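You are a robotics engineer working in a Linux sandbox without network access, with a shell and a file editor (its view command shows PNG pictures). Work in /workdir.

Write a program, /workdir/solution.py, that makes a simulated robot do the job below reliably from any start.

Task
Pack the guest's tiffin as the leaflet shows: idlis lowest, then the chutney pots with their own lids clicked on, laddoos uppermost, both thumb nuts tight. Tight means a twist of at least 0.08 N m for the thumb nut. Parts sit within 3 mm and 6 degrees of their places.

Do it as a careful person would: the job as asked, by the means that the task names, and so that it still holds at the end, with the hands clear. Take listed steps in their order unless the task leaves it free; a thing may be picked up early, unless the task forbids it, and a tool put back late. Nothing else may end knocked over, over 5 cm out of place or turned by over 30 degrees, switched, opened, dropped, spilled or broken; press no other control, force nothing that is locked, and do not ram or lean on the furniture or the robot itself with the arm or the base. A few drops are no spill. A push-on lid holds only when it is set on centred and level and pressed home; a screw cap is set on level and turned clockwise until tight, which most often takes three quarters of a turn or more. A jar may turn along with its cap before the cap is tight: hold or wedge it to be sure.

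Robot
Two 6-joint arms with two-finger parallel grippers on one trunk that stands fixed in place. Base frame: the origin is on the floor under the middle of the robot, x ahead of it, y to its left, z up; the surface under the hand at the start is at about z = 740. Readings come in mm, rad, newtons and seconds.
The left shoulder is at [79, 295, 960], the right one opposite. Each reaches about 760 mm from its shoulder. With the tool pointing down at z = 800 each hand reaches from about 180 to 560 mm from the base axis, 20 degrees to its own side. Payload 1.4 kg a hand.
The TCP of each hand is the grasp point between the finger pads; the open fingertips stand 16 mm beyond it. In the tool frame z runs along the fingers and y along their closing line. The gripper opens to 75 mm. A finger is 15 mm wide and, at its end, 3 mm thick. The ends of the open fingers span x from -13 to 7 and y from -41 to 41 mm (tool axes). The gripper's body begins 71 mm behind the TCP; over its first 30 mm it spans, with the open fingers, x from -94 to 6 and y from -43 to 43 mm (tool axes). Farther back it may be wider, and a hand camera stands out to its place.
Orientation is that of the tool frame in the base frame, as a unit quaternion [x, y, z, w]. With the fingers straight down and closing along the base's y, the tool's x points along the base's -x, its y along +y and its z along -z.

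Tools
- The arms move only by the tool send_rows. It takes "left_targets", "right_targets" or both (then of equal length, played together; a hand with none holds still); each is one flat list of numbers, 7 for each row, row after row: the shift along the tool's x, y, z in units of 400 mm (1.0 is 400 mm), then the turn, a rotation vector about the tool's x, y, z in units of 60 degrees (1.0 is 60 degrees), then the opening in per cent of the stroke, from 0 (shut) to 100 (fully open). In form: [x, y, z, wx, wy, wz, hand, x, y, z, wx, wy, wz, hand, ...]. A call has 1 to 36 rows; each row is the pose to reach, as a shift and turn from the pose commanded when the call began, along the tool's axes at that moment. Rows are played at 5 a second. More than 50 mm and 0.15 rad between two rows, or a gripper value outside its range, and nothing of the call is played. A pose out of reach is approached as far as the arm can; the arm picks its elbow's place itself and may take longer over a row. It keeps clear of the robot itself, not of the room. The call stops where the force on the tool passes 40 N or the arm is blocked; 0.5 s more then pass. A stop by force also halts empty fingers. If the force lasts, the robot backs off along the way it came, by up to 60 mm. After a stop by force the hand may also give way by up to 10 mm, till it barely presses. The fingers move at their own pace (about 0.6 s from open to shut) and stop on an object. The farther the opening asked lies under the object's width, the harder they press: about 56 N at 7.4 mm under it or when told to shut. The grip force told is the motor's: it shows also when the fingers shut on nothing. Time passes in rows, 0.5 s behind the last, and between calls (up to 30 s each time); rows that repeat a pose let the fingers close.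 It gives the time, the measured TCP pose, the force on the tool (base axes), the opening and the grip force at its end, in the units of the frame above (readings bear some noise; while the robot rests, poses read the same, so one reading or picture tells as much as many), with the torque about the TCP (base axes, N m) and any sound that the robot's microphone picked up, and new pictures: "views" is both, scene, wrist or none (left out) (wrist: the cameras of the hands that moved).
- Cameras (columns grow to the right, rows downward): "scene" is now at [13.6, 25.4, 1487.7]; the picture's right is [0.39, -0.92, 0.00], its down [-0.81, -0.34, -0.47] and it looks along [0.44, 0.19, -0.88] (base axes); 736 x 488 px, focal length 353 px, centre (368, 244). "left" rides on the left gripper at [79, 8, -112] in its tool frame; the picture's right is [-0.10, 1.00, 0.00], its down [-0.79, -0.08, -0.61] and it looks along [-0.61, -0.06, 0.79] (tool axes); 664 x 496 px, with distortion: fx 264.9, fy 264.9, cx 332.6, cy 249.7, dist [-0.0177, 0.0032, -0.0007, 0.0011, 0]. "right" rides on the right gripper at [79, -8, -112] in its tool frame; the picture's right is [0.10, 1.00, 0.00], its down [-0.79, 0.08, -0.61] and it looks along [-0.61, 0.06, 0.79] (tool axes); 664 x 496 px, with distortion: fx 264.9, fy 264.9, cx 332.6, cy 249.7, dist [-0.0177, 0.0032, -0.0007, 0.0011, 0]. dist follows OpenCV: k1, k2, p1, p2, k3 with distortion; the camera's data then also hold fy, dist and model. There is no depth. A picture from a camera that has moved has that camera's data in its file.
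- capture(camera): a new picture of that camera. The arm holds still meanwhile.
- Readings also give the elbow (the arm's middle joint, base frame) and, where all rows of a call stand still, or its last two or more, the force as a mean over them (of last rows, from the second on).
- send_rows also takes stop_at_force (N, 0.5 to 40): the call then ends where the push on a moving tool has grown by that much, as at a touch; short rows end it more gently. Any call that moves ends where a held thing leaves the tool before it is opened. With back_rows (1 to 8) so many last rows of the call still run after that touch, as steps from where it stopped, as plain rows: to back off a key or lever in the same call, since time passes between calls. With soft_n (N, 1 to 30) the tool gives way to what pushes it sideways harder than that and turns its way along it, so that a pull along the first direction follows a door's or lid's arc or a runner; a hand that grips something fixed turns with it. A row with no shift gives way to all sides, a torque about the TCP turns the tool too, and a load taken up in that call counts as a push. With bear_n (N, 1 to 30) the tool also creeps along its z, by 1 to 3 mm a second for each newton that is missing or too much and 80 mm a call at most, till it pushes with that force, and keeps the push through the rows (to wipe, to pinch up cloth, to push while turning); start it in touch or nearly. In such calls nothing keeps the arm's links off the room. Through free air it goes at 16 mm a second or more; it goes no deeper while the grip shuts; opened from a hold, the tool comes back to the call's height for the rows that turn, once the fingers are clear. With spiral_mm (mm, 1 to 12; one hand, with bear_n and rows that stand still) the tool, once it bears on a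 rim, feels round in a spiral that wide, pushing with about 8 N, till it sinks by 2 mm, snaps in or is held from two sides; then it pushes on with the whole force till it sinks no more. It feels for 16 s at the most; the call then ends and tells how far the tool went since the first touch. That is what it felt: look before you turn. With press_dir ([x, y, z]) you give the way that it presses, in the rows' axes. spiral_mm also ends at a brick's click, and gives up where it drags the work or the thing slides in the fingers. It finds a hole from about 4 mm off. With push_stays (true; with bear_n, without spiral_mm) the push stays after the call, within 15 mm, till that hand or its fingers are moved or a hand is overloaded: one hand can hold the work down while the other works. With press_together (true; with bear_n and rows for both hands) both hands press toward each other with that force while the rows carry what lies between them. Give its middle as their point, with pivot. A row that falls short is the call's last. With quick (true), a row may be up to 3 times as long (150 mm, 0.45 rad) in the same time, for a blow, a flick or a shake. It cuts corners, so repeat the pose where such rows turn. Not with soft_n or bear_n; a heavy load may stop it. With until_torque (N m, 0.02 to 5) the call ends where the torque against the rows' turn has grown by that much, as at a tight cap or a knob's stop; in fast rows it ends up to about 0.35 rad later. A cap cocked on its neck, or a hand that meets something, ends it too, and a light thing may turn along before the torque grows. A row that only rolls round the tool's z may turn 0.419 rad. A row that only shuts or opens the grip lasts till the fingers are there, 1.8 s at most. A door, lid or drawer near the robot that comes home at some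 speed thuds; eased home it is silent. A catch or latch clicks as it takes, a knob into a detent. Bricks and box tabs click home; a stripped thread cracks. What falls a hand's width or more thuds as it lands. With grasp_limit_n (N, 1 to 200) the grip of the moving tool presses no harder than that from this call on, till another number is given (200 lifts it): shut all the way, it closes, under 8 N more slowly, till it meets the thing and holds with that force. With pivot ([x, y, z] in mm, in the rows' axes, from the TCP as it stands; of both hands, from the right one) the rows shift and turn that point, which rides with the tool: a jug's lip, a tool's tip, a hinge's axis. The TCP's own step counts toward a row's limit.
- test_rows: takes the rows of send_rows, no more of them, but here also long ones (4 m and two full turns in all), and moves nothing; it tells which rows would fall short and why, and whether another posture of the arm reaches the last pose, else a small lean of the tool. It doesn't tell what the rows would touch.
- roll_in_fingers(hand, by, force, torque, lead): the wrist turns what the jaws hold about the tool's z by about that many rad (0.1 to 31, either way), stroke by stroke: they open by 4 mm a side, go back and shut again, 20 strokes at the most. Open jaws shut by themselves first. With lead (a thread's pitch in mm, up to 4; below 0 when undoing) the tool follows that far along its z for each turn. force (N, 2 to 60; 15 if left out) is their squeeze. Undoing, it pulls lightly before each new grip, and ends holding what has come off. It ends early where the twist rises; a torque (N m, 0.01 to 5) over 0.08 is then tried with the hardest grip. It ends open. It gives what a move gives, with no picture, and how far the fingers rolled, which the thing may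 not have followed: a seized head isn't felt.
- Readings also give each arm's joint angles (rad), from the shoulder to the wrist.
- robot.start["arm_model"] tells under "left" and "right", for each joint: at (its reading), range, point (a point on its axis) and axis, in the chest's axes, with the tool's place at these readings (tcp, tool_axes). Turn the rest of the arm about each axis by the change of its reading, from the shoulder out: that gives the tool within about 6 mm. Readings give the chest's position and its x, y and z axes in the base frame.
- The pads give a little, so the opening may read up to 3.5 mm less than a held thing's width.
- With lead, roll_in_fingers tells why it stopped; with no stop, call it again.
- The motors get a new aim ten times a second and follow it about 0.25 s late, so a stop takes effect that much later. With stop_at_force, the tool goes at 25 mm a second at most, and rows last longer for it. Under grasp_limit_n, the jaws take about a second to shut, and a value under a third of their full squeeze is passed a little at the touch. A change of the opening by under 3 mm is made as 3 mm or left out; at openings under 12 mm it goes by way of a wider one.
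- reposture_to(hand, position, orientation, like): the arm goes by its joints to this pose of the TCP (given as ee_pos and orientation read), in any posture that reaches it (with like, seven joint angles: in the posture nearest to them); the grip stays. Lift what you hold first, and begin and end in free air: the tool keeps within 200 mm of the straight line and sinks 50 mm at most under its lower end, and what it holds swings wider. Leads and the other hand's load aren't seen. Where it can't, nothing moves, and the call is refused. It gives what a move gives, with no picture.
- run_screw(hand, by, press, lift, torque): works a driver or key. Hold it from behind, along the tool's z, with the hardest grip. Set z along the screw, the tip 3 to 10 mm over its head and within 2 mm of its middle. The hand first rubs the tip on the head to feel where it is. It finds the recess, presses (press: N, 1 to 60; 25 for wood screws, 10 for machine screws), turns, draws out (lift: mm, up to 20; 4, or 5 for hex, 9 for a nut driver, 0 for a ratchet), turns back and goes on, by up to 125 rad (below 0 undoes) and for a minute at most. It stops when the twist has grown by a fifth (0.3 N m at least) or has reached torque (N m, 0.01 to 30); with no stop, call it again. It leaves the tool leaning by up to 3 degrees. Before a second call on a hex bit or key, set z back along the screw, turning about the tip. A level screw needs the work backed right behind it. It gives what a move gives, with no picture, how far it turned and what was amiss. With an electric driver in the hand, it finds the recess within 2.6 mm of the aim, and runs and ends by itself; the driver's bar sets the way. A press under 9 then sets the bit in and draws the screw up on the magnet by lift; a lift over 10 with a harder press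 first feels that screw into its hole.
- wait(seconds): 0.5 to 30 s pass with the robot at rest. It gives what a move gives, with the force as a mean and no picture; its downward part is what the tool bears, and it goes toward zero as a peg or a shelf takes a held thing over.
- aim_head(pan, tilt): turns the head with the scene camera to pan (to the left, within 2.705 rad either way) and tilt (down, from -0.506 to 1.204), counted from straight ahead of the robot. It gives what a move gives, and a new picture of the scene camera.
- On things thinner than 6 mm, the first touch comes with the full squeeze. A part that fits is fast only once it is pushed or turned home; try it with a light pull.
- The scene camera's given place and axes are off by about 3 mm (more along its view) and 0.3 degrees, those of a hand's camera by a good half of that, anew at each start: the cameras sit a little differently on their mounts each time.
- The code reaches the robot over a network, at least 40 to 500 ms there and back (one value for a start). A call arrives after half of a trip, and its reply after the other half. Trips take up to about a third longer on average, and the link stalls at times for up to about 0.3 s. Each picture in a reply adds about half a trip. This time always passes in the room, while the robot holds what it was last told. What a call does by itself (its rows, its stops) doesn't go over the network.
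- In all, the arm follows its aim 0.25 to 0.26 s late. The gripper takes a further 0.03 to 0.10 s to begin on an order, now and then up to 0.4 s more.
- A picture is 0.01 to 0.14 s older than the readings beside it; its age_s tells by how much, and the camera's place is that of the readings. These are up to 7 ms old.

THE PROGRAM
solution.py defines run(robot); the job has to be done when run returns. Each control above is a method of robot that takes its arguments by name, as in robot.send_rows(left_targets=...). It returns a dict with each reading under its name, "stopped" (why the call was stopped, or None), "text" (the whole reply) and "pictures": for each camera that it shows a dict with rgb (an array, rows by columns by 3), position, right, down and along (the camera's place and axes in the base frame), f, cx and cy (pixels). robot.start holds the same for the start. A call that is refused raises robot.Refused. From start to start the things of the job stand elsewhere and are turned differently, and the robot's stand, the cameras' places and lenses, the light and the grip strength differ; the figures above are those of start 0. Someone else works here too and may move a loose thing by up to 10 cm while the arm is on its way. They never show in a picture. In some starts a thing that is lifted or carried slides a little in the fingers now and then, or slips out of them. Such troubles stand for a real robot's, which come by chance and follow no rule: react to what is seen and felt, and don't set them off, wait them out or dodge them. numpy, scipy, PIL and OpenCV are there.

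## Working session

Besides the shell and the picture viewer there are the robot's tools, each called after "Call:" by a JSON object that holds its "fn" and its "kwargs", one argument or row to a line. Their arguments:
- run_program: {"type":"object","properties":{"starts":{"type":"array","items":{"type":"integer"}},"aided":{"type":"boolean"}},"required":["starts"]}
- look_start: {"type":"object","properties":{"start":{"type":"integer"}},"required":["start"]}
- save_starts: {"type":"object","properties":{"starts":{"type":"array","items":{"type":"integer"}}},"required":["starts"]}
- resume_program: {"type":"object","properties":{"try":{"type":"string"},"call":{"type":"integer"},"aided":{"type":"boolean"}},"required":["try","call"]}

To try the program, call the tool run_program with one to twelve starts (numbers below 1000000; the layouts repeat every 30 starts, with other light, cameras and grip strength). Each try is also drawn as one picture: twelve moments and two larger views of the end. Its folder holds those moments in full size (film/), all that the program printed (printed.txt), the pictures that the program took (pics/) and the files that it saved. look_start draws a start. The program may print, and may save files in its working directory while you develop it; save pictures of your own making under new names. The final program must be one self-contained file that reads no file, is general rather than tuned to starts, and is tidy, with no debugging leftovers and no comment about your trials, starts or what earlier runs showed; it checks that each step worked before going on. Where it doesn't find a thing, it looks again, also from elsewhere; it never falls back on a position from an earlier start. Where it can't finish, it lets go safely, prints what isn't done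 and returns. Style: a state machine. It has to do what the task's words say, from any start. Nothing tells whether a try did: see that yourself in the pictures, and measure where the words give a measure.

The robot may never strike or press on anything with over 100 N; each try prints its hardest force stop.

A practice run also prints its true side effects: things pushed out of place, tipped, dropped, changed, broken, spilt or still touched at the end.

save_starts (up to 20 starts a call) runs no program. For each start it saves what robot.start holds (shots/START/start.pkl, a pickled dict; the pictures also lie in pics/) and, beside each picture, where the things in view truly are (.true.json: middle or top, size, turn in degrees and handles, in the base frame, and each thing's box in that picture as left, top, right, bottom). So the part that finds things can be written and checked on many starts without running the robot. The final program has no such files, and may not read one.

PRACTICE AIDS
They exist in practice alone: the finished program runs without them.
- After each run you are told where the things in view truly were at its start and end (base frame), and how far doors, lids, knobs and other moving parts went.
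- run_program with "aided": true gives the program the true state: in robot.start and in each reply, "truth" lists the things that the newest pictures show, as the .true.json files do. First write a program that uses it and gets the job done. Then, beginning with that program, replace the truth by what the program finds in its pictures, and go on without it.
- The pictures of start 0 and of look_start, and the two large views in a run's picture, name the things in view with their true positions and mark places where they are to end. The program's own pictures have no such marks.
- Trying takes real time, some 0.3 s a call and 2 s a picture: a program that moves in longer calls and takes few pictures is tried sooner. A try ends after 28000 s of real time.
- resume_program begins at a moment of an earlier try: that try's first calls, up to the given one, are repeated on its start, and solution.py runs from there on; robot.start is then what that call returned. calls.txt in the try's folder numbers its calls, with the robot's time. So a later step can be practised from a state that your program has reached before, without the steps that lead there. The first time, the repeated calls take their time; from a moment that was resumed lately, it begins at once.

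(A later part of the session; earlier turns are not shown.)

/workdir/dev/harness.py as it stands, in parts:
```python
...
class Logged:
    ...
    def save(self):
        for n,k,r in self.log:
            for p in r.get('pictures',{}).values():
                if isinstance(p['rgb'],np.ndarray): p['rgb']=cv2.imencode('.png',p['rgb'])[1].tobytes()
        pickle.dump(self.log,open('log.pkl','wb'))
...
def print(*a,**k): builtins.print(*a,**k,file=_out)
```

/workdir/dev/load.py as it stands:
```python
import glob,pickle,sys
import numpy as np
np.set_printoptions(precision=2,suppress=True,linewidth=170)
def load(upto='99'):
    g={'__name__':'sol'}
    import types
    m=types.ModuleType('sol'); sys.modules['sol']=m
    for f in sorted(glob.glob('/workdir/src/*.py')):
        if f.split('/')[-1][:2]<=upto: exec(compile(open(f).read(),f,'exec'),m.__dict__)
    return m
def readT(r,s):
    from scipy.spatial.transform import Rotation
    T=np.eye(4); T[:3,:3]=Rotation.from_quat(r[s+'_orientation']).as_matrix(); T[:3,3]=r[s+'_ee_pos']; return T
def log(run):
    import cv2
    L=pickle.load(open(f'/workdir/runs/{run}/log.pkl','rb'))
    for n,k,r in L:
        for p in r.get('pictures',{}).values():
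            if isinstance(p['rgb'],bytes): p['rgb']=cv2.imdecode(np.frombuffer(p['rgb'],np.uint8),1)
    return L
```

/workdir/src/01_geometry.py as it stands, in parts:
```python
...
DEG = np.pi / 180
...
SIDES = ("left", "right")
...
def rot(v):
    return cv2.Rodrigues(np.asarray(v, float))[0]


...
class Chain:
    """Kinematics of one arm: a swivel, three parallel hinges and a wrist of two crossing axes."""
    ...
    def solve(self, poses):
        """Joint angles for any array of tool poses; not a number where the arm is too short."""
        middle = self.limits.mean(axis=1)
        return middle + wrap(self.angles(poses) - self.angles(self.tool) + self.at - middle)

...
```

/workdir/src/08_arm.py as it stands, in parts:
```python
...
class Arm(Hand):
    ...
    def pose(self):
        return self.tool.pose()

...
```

View /tmp/m.png

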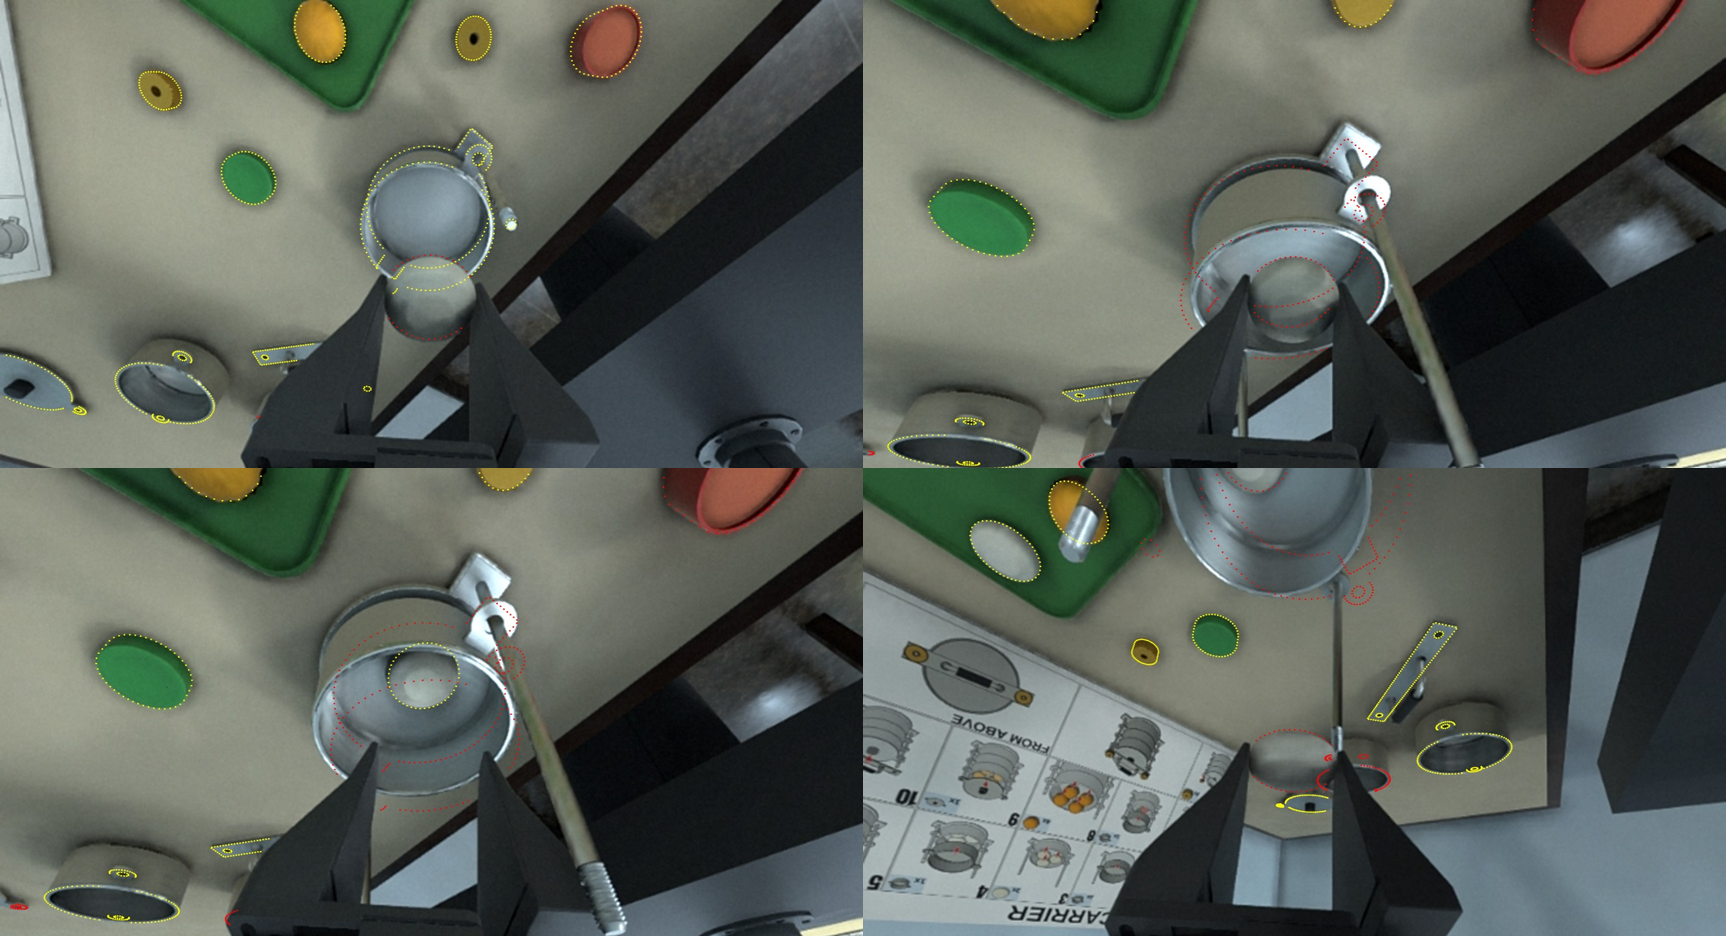

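```bash
cd /workdir && export OMP_NUM_THREADS=1 && python3 - <<'E'
import sys; sys.path.insert(0,'dev')
from load import *
L=log('015_start0')
print(L[136][2]['text']); print(L[136][1])
print([(i,L[i][2]['right_grip_force'],L[i][2]['right_width']) for i in list(range(135,146))+list(range(206,212))+list(range(34,42))])
L=log('015_start21')
print([(i,L[i][2]['left_grip_force'],L[i][2]['left_width']) for i in list(range(149,155))])
print([(i,L[i][2]['left_ft_force']) for i in list(range(72,92))])
E
head -c 1500 runs/015_start0/printed.txt; tail -5 runs/015_start0/calls.txt | cut -c1-300; sed -n 1,45p runs/015_start21/out.txt | cut -c1-200
```

```text
clock: 324.6
left_ee_pos: [388.5, 298.8, 1280.1]
left_orientation: [0.011, 0.751, -0.006, 0.66]
left_ft_force: [-0.4, 0.2, 0.3]
left_mean force: [0.45, -0.26, 0.13]
left_ft_torque: [0.02, -0.01, -0.02]
left_width: 14.0
left_grip_force: 0.1
left_joint angles: [-0.012, -0.471, 0.0, 1.597, 0.572, 1.536, -0.01]
left_elbow: [-39.9, 299.0, 1195.1]
right_ee_pos: [517.2, -123.3, 765.5]
right_orientation: [0.655, 0.755, 0.02, 0.018]
right_ft_force: [-2.2, -1.1, -0.1]
right_mean force: [-2.71, -0.68, 0.24]
right_ft_torque: [0.01, 0.03, 0.01]
right_width: 38.1
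right_grip_force: 6.2
right_joint angles: [0.283, 0.976, 0.0, 1.251, 0.86, 1.58, 1.712]
right_elbow: [288.9, -233.0, 1107.8]
right joints allow a turn about the tool's z of: [0.175, -3.84]
chest position: [0.0, 0.1, 960.1]
chest axes: [[1.0, 0.0, 0.0], [0.0, 1.0, 0.0], [0.0, 0.0, 1.0]]
head pan, tilt: [-0.148, 1.0]
{'right_targets': [0.0, 0.0, 0.0, -1.995547781165085e-16, 1.1979556098315709e-18, 1.7303272904599296e-17, 0.0, 0.0, 0.0, 0.0, -1.995547781165085e-16, 1.1979556098315709e-18, 1.7303272904599296e-17, 0.0, 0.0, 0.0, 0.0, -1.995547781165085e-16, 1.1979556098315709e-18, 1.7303272904599296e-17, 0.0], 'grasp_limit_n': 4}
[(135, 0.0, 53.2), (136, 6.2, 38.1), (137, 5.6, 38.1), (138, 6.0, 38.1), (139, 6.0, 38.1), (140, 6.3, 38.1), (141, 5.6, 38.1), (142, 5.7, 38.1), (143, 6.1, 38.1), (144, 5.8, 38.1), (145, 6.3, 38.1), (206, 0.1, 52.1), (207, 8.4, 37.8), (208, 8.4, 37.8), (209, 8.2, 37.8), (210, 8.1, 37.8), (211, 7.8, 37.8), (34, 0.1, 54.0), (35, 12.5, 41.2), (36, 12.7, 41.2), (37, 12.2, 41.2), (38, 12.7, 41.2), (39, 12.1, 41.2), (40, 12.6, 41.2), (41, 12.4, 41.2)]
[(149, 0.0, 51.9), (150, 6.0, 38.0), (151, 5.7, 38.0), (152, 5.4, 38.0), (153, 5.7, 38.0), (154, 5.6, 38.0)]
[(72, [0.3, -0.4, -0.1]), (73, [0.3, -0.2, -0.2]), (74, [-0.2, -0.6, 0.2]), (75, [-0.1, -0.8, -0.2]), (76, [0.1, -0.4, -0.4]), (77, [-0.1, -0.1, 1.0]), (78, [-0.2, -1.0, 0.5]), (79, [1.4, 0.3, 0.1]), (80, [0.3, -0.4, 0.0]), (81, [0.0, -1.1, 0.2]), (82, [0.4, -0.6, 0.3]), (83, [2.0, -1.0, 0.7]), (84, [0.5, -1.3, 0.5]), (85, [-0.3, -0.2, 1.5]), (86, [1.5, -0.9, 0.1]), (87, [1.3, 0.0, 1.4]), (88, [0.1, -0.6, 0.0]), (89, [0.2, 0.2, 0.0]), (90, [0.7, -0.4, 0.4]), (91, [0.6, -0.2, 1.0])]
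207 450.7 s send_rows
208 452.5 s send_rows
209 457.3 s send_rows
210 458.2 s send_rows
211 460.1 s send_rows
#0 == survey step 0 frame
  #6 look 13
  #8 look 9
  #10 look 12
  #12 look 7
  #14 look 16
  #17 look 7
  #19 look 4
  #21 look 4
  #23 look 13
  #25 look 14
#25 == choose step 0 frame
   plan left thumb nut [354.6 -24.6 739.9] yaw -0.1 tilt 0.0 pitch 0 to [250.  30. 740.] yaw 0.0 tilt 0.0 0.7s
#25 == fetch step 0 frame
    #26 fingers 37.0 -> 37.1  F 0.0
  #28 look 6 thumb nut 0.90/1.00 [354.7 -24.7 740. ] yaw -0.1 tilt 0.0
  #30 look 4 thumb nut 0.85/1.00 [354.6 -24.7 740. ] yaw -0.1 tilt 0.0
    settle 0.9 -> 0.9 (0)
    settle 0.3 -> 0.3 (0)
    #32 fingers 0.0 -> 23.0  F 21.7
#33 == set_aside step 0 frame
  #35 look 5 thumb nut 1.00/0.48 [251.2  31.4 799.9] yaw 0.0 tilt 2.0 inhand [-0.1 -2.  -0.   0.1 -0.2 -0.6]
  #37 look 5 thumb nut 1.00/0.48 [248.3  31.3 751.6] yaw -0.0 tilt 0.5 inhand [ 0.   0.3 -0.   0.3  0.  -0.2]
    settle 1.4 -> 1.4 (0)
    #39 fingers 35.0 -> 34.8  F 0.1
  #41 look 5 thumb nut 0.92/1.00 [249.8  28.3 740. ] yaw 0.0 tilt 0.0
#41 == choose step 0 frame
   plan right handle [408.1  95.4 740.1] yaw 80.7 tilt 0.0 pitch 16 to [ 295. -180.  740.] yaw 0.0 tilt 0.0 0.5s
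#41 == fetch step 0 frame
    #43 fingers 32.0 -> 32.2  F 0.1
  #45 look 5 handle 1.00/0.72 [408.3  95.4 740. ] yaw 80.7 tilt 0.0 | truth [408.  95. 761.] yaw -99 tilt 0 z [740.0, 783.0]
  #47 look 3 handle 1.00/0.65 [408.4  95.4 740. ] yaw 80.6 tilt 0.0 | truth [408.  95. 761.] yaw -99 tilt 0 z [740.0, 783.0]
    settle 1.2 -> 1.2 (0)
    settle 2.2 -> 0.9 (5)
    #54 fingers 0.0 -> 13.1  F 48.2
#55 == set_aside step 0 frame
  #57 look 10 handle 1.00/0.51 [ 291.5 -178.8  783.2] yaw 0.5 tilt 1.6 | truth [ 292. -178.  803.] yaw -179 tilt 1 z [781.0, 825.0] inhand [ 0.1  1.1 -0.1  0.1 -0.1 -1.6] doubted ['green pot']
  #59 look 9 handle 1.00/0.51 [ 294.5 -180.   751.6] yaw 0.0 tilt 0.2 | truth [ 294. -179.  772.] yaw -180 tilt 1 z [749.0, 795.0] inhand [ 0.3  0.1 -0.1 -0.1 -0.   0.1] doubted ['red pot', 'green pot
    settle 1.7 -> 1.7 (0)
    #61 fingers 26.0 -> 26.0  F 0.0
  #63 look 11 handle 0.97/0.57 [ 294.5 -180.1  740.1] yaw 0.1 tilt 0.0 | truth [ 294. -180.  761.] yaw -180 tilt 0 z [740.0, 783.0] doubted ['green pot']
#63 == choose step 0 frame
   plan right frame [492.9  68.1 739.5] yaw 80.0 tilt 0.0 pitch 24 to [390.  20. 740.] yaw 75.0 tilt 0.0 0.3s
#63 == fetch step 0 frame
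    #64 fingers 30.0 -> 30.0  F 0.0
```

```bash
cd /workdir && export OMP_NUM_THREADS=1 && cat > dev/lagfit.py <<'E'
import sys; sys.path.insert(0,'/workdir/dev')
from load import *; import load as LD; sol=LD.load('01'); from sol import *
def lags(run):
    L=log(run); C={s:Chain(L[0][2],s) for s in SIDES}; cmd={s:C[s].tool for s in SIDES}; out={}
    for i,(n,k,r) in enumerate(L):
        for s in SIDES:
            if s+'_targets' in k:
                v=np.array(k[s+'_targets'][-7:]); cmd[s]=cmd[s]@pose(rot(v[3:6]*60*DEG),v[:3]*400)
                if r['stopped']: cmd[s]=readT(r,s)
                out[i]=(s,cmd[s],readT(r,s),C[s].solve(cmd[s])-C[s].solve(readT(r,s)))
    return out
if __name__=='__main__':
    o=lags(sys.argv[1])
    for i in range(int(sys.argv[2]),int(sys.argv[3])):
        if i in o: s,c,r,dq=o[i]; print(i,s,(dq*1000).round(1),(c[:3,3]-r[:3,3]).round(1),r[:3,3].round())
E
python3 dev/lagfit.py 015_start21 66 135; python3 dev/lagfit.py 015_start0 66 84
```

```text
66 right [ -0.4   8.4 -10.1   9.8   3.2  -2.2] [ 0.3 -0.8 -1.5] [459.   6. 935.]
67 right [ 1.7  5.3 -0.7  1.2  5.7 -1.9] [-0.2 -0.3 -2.4] [460.   5. 923.]
68 right [ 0.2  8.2 -5.4  4.9  4.4 -0.8] [ 0.2 -0.6 -2.6] [460.   6. 924.]
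69 right [-2.1  8.6 -4.5 -7.1  1.3 -2.8] [ 2.5  0.2 -2.5] [476.   7. 883.]
70 right [ -3.5   3.5   3.7 -12.4   1.9   0.6] [ 2.6 -0.7 -2.1] [478.   8. 882.]
71 right [-6.8  1.6  6.9 -7.8 -7.4 -1.6] [ 1.3 -2.  -2.5] [480.   8. 882.]
72 right [-5.7 -1.   5.6 -4.3 -8.4 -2.6] [ 0.6 -1.6 -1. ] [480.   7. 881.]
73 right [ -6.2  -2.7   1.7  -2.5 -10.4  -2. ] [ 1.2 -1.1  0.9] [479.   6. 880.]
74 right [-4.  -5.1 -5.1  1.9 -8.7 -4. ] [1.4 0.1 4. ] [479.   5. 878.]
75 right [-3.  -3.8 -7.5  5.1 -4.5 -1.7] [ 1.3 -0.1  3.9] [479.   6. 878.]
76 right [ -2.8  -7.7 -26.    4.5  -5.   -1.6] [ 5.3  3.1 11.5] [474.   2. 882.]
77 right [ -0.1 -27.4 -11.  -33.3  -2.    5.8] [ 9.5  9.1 15. ] [359. -47. 893.]
78 right [ -0.3 -27.1 -11.4 -33.2  -2.1   5.6] [ 9.6  9.1 15. ] [359. -47. 893.]
79 right [ -0.8 -26.5 -11.1 -40.9  -6.1   7.4] [10.7 10.8 15.9] [364. -42. 885.]
80 right [ -0.4 -26.7 -11.3 -40.4  -6.    7.7] [10.6 10.9 16. ] [364. -42. 885.]
81 right [ -1.8 -29.6 -15.5 -40.2 -11.1  10.2] [11.4 12.1 18.6] [366. -40. 886.]
82 right [ -2.4 -27.8 -17.  -39.8 -15.4   9.1] [11.2 12.5 18.5] [368. -39. 889.]
83 right [ -3.9 -27.  -21.  -37.8 -18.6   8.7] [11.8 12.9 19.4] [367. -39. 889.]
84 right [ -3.9 -27.6 -20.3 -38.  -18.6   8.7] [11.7 12.8 19.4] [367. -38. 889.]
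85 right [ -3.7 -16.7 -11.6 -44.9 -11.4   6.1] [11.4 10.9 12.6] [365. -40. 880.]
86 right [ -4.9 -13.5 -16.5 -44.  -10.2   8.2] [12.7 11.2 13. ] [366. -40. 878.]
87 right [ -4.2 -11.6 -17.5 -43.6  -6.5   9.8] [13.  11.  12.6] [368. -39. 878.]
88 right [ -3.6 -12.4  -7.  -12.5  -8.3   7.1] [4.6 4.2 7.9] [376. -32. 883.]
89 right [-1.8 -9.9 -4.8  5.3 -2.5  6.3] [0.4 0.2 5.1] [379. -29. 936.]
90 right [ -1.6 -10.2  -4.4   5.2  -2.4   6.5] [0.3 0.2 5.1] [379. -29. 936.]
91 right [-2.4 -5.4 -7.5  8.  -4.   2. ] [ 0.1 -0.3  4. ] [379. -29. 975.]
92 right [-2.4 -5.4 -7.5  8.  -4.   2. ] [ 0.1 -0.3  4. ] [379. -29. 975.]
93 right [ -8.5   8.1 -13.4   2.5  -9.   -3.2] [ 1.3 -1.4  2.7] [ 384. -297. 1274.]
94 left [-0.6 -0.   1.5 -4.2 -1.9 -2.2] [ 0.5 -0.   0.3] [ 398.  299. 1261.]
95 left [-4.1  4.1  8.6 -3.5  0.4  4.1] [-3.  -0.3 -3.5] [367. 553. 833.]
96 left [-4.1  4.1  8.6 -3.5  0.4  4.1] [-3.  -0.3 -3.5] [367. 553. 833.]
97 left [-3.  12.4 -8.6  4.3  1.  -2.9] [-0.8  1.1 -2.7] [359. 556. 804.]
98 left [-3.  12.4 -8.6  4.3  1.  -2.9] [-0.8  1.1 -2.7] [359. 556. 804.]
99 left [-0.7  7.3 -9.1  7.6  3.  -3.5] [-0.4  0.8 -0.7] [359. 557. 802.]
100 left [-0.4  5.3 -9.9 10.   1.9 -6.1] [-0.3  0.5  0.2] [360. 558. 803.]
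101 left [ -1.9   5.2 -10.2  10.5  -1.4  -7.3] [-0.3  0.5  0.3] [360. 557. 804.]
102 left [ 1.3  4.7 -8.7 12.2  0.1 -2. ] [-0.2 -0.7  0.1] [361. 558. 804.]
103 left [-3.1  5.9  2.4 -4.9 -0.5  1.1] [-1.3  0.4 -2.7] [358. 563. 780.]
104 left [-3.   7.9  2.9 -4.9 -2.2  0.7] [-1.6 -0.3 -3.6] [357. 564. 779.]
105 left [-3.3  7.9  0.4 -0.8 -3.5  1.8] [-1.5 -0.3 -3.1] [357. 564. 778.]
106 left [ 1.   9.  -0.9 -0.9  1.1  0.4] [-0.7 -0.8 -3.2] [356. 565. 778.]
107 left [ -0.9 -10.7  -9.9  14.5  -0.1  -0.3] [1.4 1.6 6.1] [354. 562. 781.]
108 left [  2.6 -11.7   1.7   2.3   2.1  -5.9] [-1.2 -0.1  3.7] [417. 246. 982.]
109 left [  1.4 -13.8   2.7  -9.2  -3.7  -2.9] [ 0.6 -2.   4.3] [345.  46. 953.]
110 left [  1.2 -13.5   2.3  -9.   -3.7  -3.1] [ 0.7 -2.   4.3] [345.  46. 953.]
111 left [ -2.8   4.4  -2.2 -11.   -4.9   0.1] [ 2.5 -1.9 -1. ] [342.  43. 918.]
112 left [ -2.8   4.4  -2.2 -11.   -4.9   0.1] [ 2.5 -1.9 -1. ] [342.  43. 918.]
113 left [ -2.1   1.8  -7.  -10.7  -1.5   6.2] [ 3.5 -2.5  1.1] [343.  44. 912.]
114 left [-2.8 -0.7 -6.4 -7.6  1.8  4.7] [ 3.5 -1.4  1.8] [345.  42. 912.]
115 left [-4.1 -2.5 -5.1 -6.8  2.8  5.3] [ 3.6 -0.5  2.2] [346.  42. 912.]
116 left [-3.6 -4.3 -2.5 -7.7 -2.2 -1. ] [ 2.8 -1.1  2.2] [347.  44. 913.]
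117 left [-1.6 -4.9 -3.4 -7.1 -3.1 -3.2] [ 2.4 -1.9  2.6] [346.  45. 912.]
118 left [-1.6 -4.9 -3.4 -7.1 -3.1 -3.2] [ 2.4 -1.9  2.6] [346.  45. 912.]
119 left [  0.4  -6.4  -2.2 -10.4   1.6  -0.9] [ 2.7 -2.2  2.8] [346.  44. 913.]
120 left [ 0.7 -6.  -3.1 -9.   2.3 -2.6] [ 2.7 -2.2  2.9] [346.  44. 913.]
121 left [ 0.5 -5.6 -3.9 -8.2  3.4 -5.7] [ 3. -2.  3.] [345.  43. 913.]
122 left [ 3.  -5.5 -4.9 -8.   4.7 -1.2] [ 2.5 -2.7  3.2] [346.  43. 913.]
123 left [ 3.9 -5.1 -6.2 -7.8  5.9  3.5] [ 2.4 -2.9  3.4] [345.  43. 913.]
124 left [ 3.9 -5.1 -6.2 -7.8  5.9  3.5] [ 2.4 -2.9  3.4] [345.  43. 913.]
125 left [ 2.1 -4.8 -4.2 -7.   3.6  0.2] [ 2.2 -2.2  2.8] [345.  42. 914.]
126 left [ 1.4 -4.2 -3.8 -6.   2.4  1. ] [ 1.9 -1.9  2.4] [345.  42. 914.]
127 left [ 1.5 -2.1 -7.4 -2.   1.3 -1. ] [ 1.8 -2.1  2.6] [345.  42. 913.]
128 left [  0.3   5.1 -10.1  -2.2   0.9  -2.4] [ 2.5 -2.1  0.6] [344.  43. 901.]
129 left [  0.8   4.5 -10.5  -3.8   2.4  -1.6] [ 2.9 -2.4  0.9] [343.  44. 901.]
130 left [-0.3  2.6 -3.  -9.7 -3.1 -3.1] [ 2.2 -2.4 -0.3] [344.  42. 845.]
131 left [-0.1  2.8 -3.3 -9.7 -3.1 -2.9] [ 2.2 -2.5 -0.3] [344.  42. 845.]
132 left [ -0.4   8.4 -11.2  -1.6  -2.3  -0.9] [ 2.3 -2.4 -0.7] [343.  42. 788.]
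133 left [ -0.5   8.5 -11.8  -1.1  -2.3  -1.1] [ 2.4 -2.4 -0.6] [343.  42. 788.]
134 left [-2.3 13.5 -9.  -2.3 -2.8 -2.1] [ 1.6 -0.8 -3.1] [344.  41. 785.]
66 left [ 2.7  3.6  6.8 -6.7 -0.  -4.2] [-0.4 -0.8 -2.9] [394. 209. 938.]
67 left [ 2.5  3.1  7.1 -6.4 -0.  -4.3] [-0.5 -0.7 -2.8] [394. 209. 938.]
68 left [ 3.6  2.   2.6 -1.2 -1.1 -3. ] [-0.8 -1.2 -1.3] [393. 209. 923.]
69 left [ 3.6  1.9  2.3 -0.8 -1.1 -3. ] [-0.8 -1.2 -1.2] [393. 209. 923.]
70 left [ 3.1  9.3 -0.1 -1.3 -1.5 -0.2] [-0.7 -1.1 -3. ] [393. 208. 882.]
71 left [ 2.6 13.9 -4.6  2.1 -2.2  0.6] [-0.5 -1.1 -3.5] [393. 207. 881.]
72 left [ 3.6  6.9 -0.8 -0.2 -0.9  0. ] [-0.6 -1.2 -2.1] [393. 208. 879.]
73 left [  4.5  -9.7 -16.4   9.1   2.8   2.3] [ 3.2 -2.5  7.1] [389. 209. 883.]
74 left [  4.7 -12.8  -8.5  28.   18.2  10.9] [-2.   3.4  7.2] [307. -45. 906.]
75 left [  4.9 -13.1  -7.9  27.8  18.2  11.1] [-2.1  3.4  7.2] [307. -45. 906.]
76 left [  3.1 -10.8  -7.1  28.5  12.4   5.4] [-2.3  3.7  6.4] [304. -44. 895.]
77 left [  3.1 -10.9  -7.4  28.9  12.4   5.4] [-2.3  3.7  6.5] [304. -44. 895.]
78 left [ 1.9 -6.  -6.3 28.8  9.1  1.7] [-2.5  4.1  4.4] [305. -44. 884.]
79 left [  1.1  -0.4 -14.4  40.3   9.4   0.1] [-2.8  5.2  4.3] [305. -44. 884.]
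80 left [  1.6  -2.6 -11.2  40.3  10.6  -0.1] [-3.3  5.7  4.5] [305. -43. 884.]
81 left [ 0.4 -0.6 -8.9 16.2  9.  -1.3] [0.1 2.  2.5] [301. -40. 886.]
82 left [ 0.9 -0.  -1.3  5.9  6.4 -0.3] [-0.2  1.3  0.3] [302. -39. 939.]
83 left [ 0.9  0.  -1.8  6.4  6.4 -0.3] [-0.2  1.3  0.4] [302. -39. 939.]
```

```bash
cd /workdir && export OMP_NUM_THREADS=1 && cat dev/plot.py && python3 - <<'E'
import sys; sys.path.insert(0,'dev')
from lagfit import *
from PIL import Image,ImageDraw
D=[]
for run in ('015_start0','015_start21'):
    L=log(run); o=lags(run); C={s:Chain(L[0][2],s) for s in SIDES}
    for i in o:
        if i-1 in o and o[i-1][0]==o[i][0] and len(L[i][1][o[i][0]+'_targets'])==21 and 'grasp_limit_n' not in L[i][1] and not 72<i<89 and not(run[-1]=='0' and 144<i<190):
            s=o[i][0]; D.append(np.r_[C[s].solve(o[i][2])-C[s].solve(o[i-1][2]),o[i][3],o[i-1][3],s=='left',run[-1]=='0'])
D=np.array(D); im=Image.new('RGB',(1500,900),'white'); d=ImageDraw.Draw(im)
for j in range(6):
    cx,cy=250+500*(j%3),225+450*(j//3)
    for k in range(-15,16,5): d.line([cx+k*15,cy-200,cx+k*15,cy+200],'#ddd' if k else 'black')
    for k in range(-10,11,2): d.line([cx-230,cy+k*20,cx+230,cy+k*20],'#ddd' if k else 'black')
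    for r in D:
        x,y,x0=cx+r[6+j]*15e3,cy-r[j]*20e3,cx+r[12+j]*15e3; c=['red','blue','green','orange'][int(r[18]+2*r[19])]
        d.line([x0,cy,x,y],c); d.ellipse([x-3,y-3,x+3,y+3],c)
im.save('/tmp/m.png')
E
```

```text
import numpy as np, cv2
def scatter(panels, cols=3, size=330, out='/tmp/p.png'):
    """panels: list of (title, [(x,y,colour,line?)...])"""
    rows=(len(panels)+cols-1)//cols
    W=np.full((rows*size,cols*size*4//3,3),255,np.uint8); w=size*4//3
    C=[(200,0,0),(0,0,220),(0,150,0),(0,140,220),(160,0,160),(0,0,0)]
    for i,(t,series) in enumerate(panels):
        X=np.concatenate([np.ravel(s[0]) for s in series]);Y=np.concatenate([np.ravel(s[1]) for s in series])
        x0,x1,y0,y1=X.min(),X.max()+1e-9,Y.min(),Y.max()+1e-9
        ox,oy=(i%cols)*w,(i//cols)*size
        f=lambda x,y:(int(ox+15+(x-x0)/(x1-x0)*(w-30)),int(oy+size-15-(y-y0)/(y1-y0)*(size-50)))
        cv2.rectangle(W,(ox,oy),(ox+w-1,oy+size-1),(0,0,0))
        if x0<0<x1: cv2.line(W,f(0,y0),f(0,y1),(190,190,190))
        if y0<0<y1: cv2.line(W,f(x0,0),f(x1,0),(190,190,190))
        for k,s in enumerate(series):
            P=[f(x,y) for x,y in zip(np.ravel(s[0]),np.ravel(s[1]))]
            for p in P: cv2.circle(W,p,2,C[k%6],-1)
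            if len(s)>2: 
                for a,b in zip(P[:-1],P[1:]): cv2.line(W,a,b,C[k%6])
        cv2.putText(W,t,(ox+5,oy+13),0,.45,(0,0,0)); cv2.putText(W,f'x {x0:.3g}..{x1:.3g}  y {y0:.3g}..{y1:.3g}',(ox+5,oy+28),0,.45,(0,0,0))
    cv2.imwrite(out,W)
```

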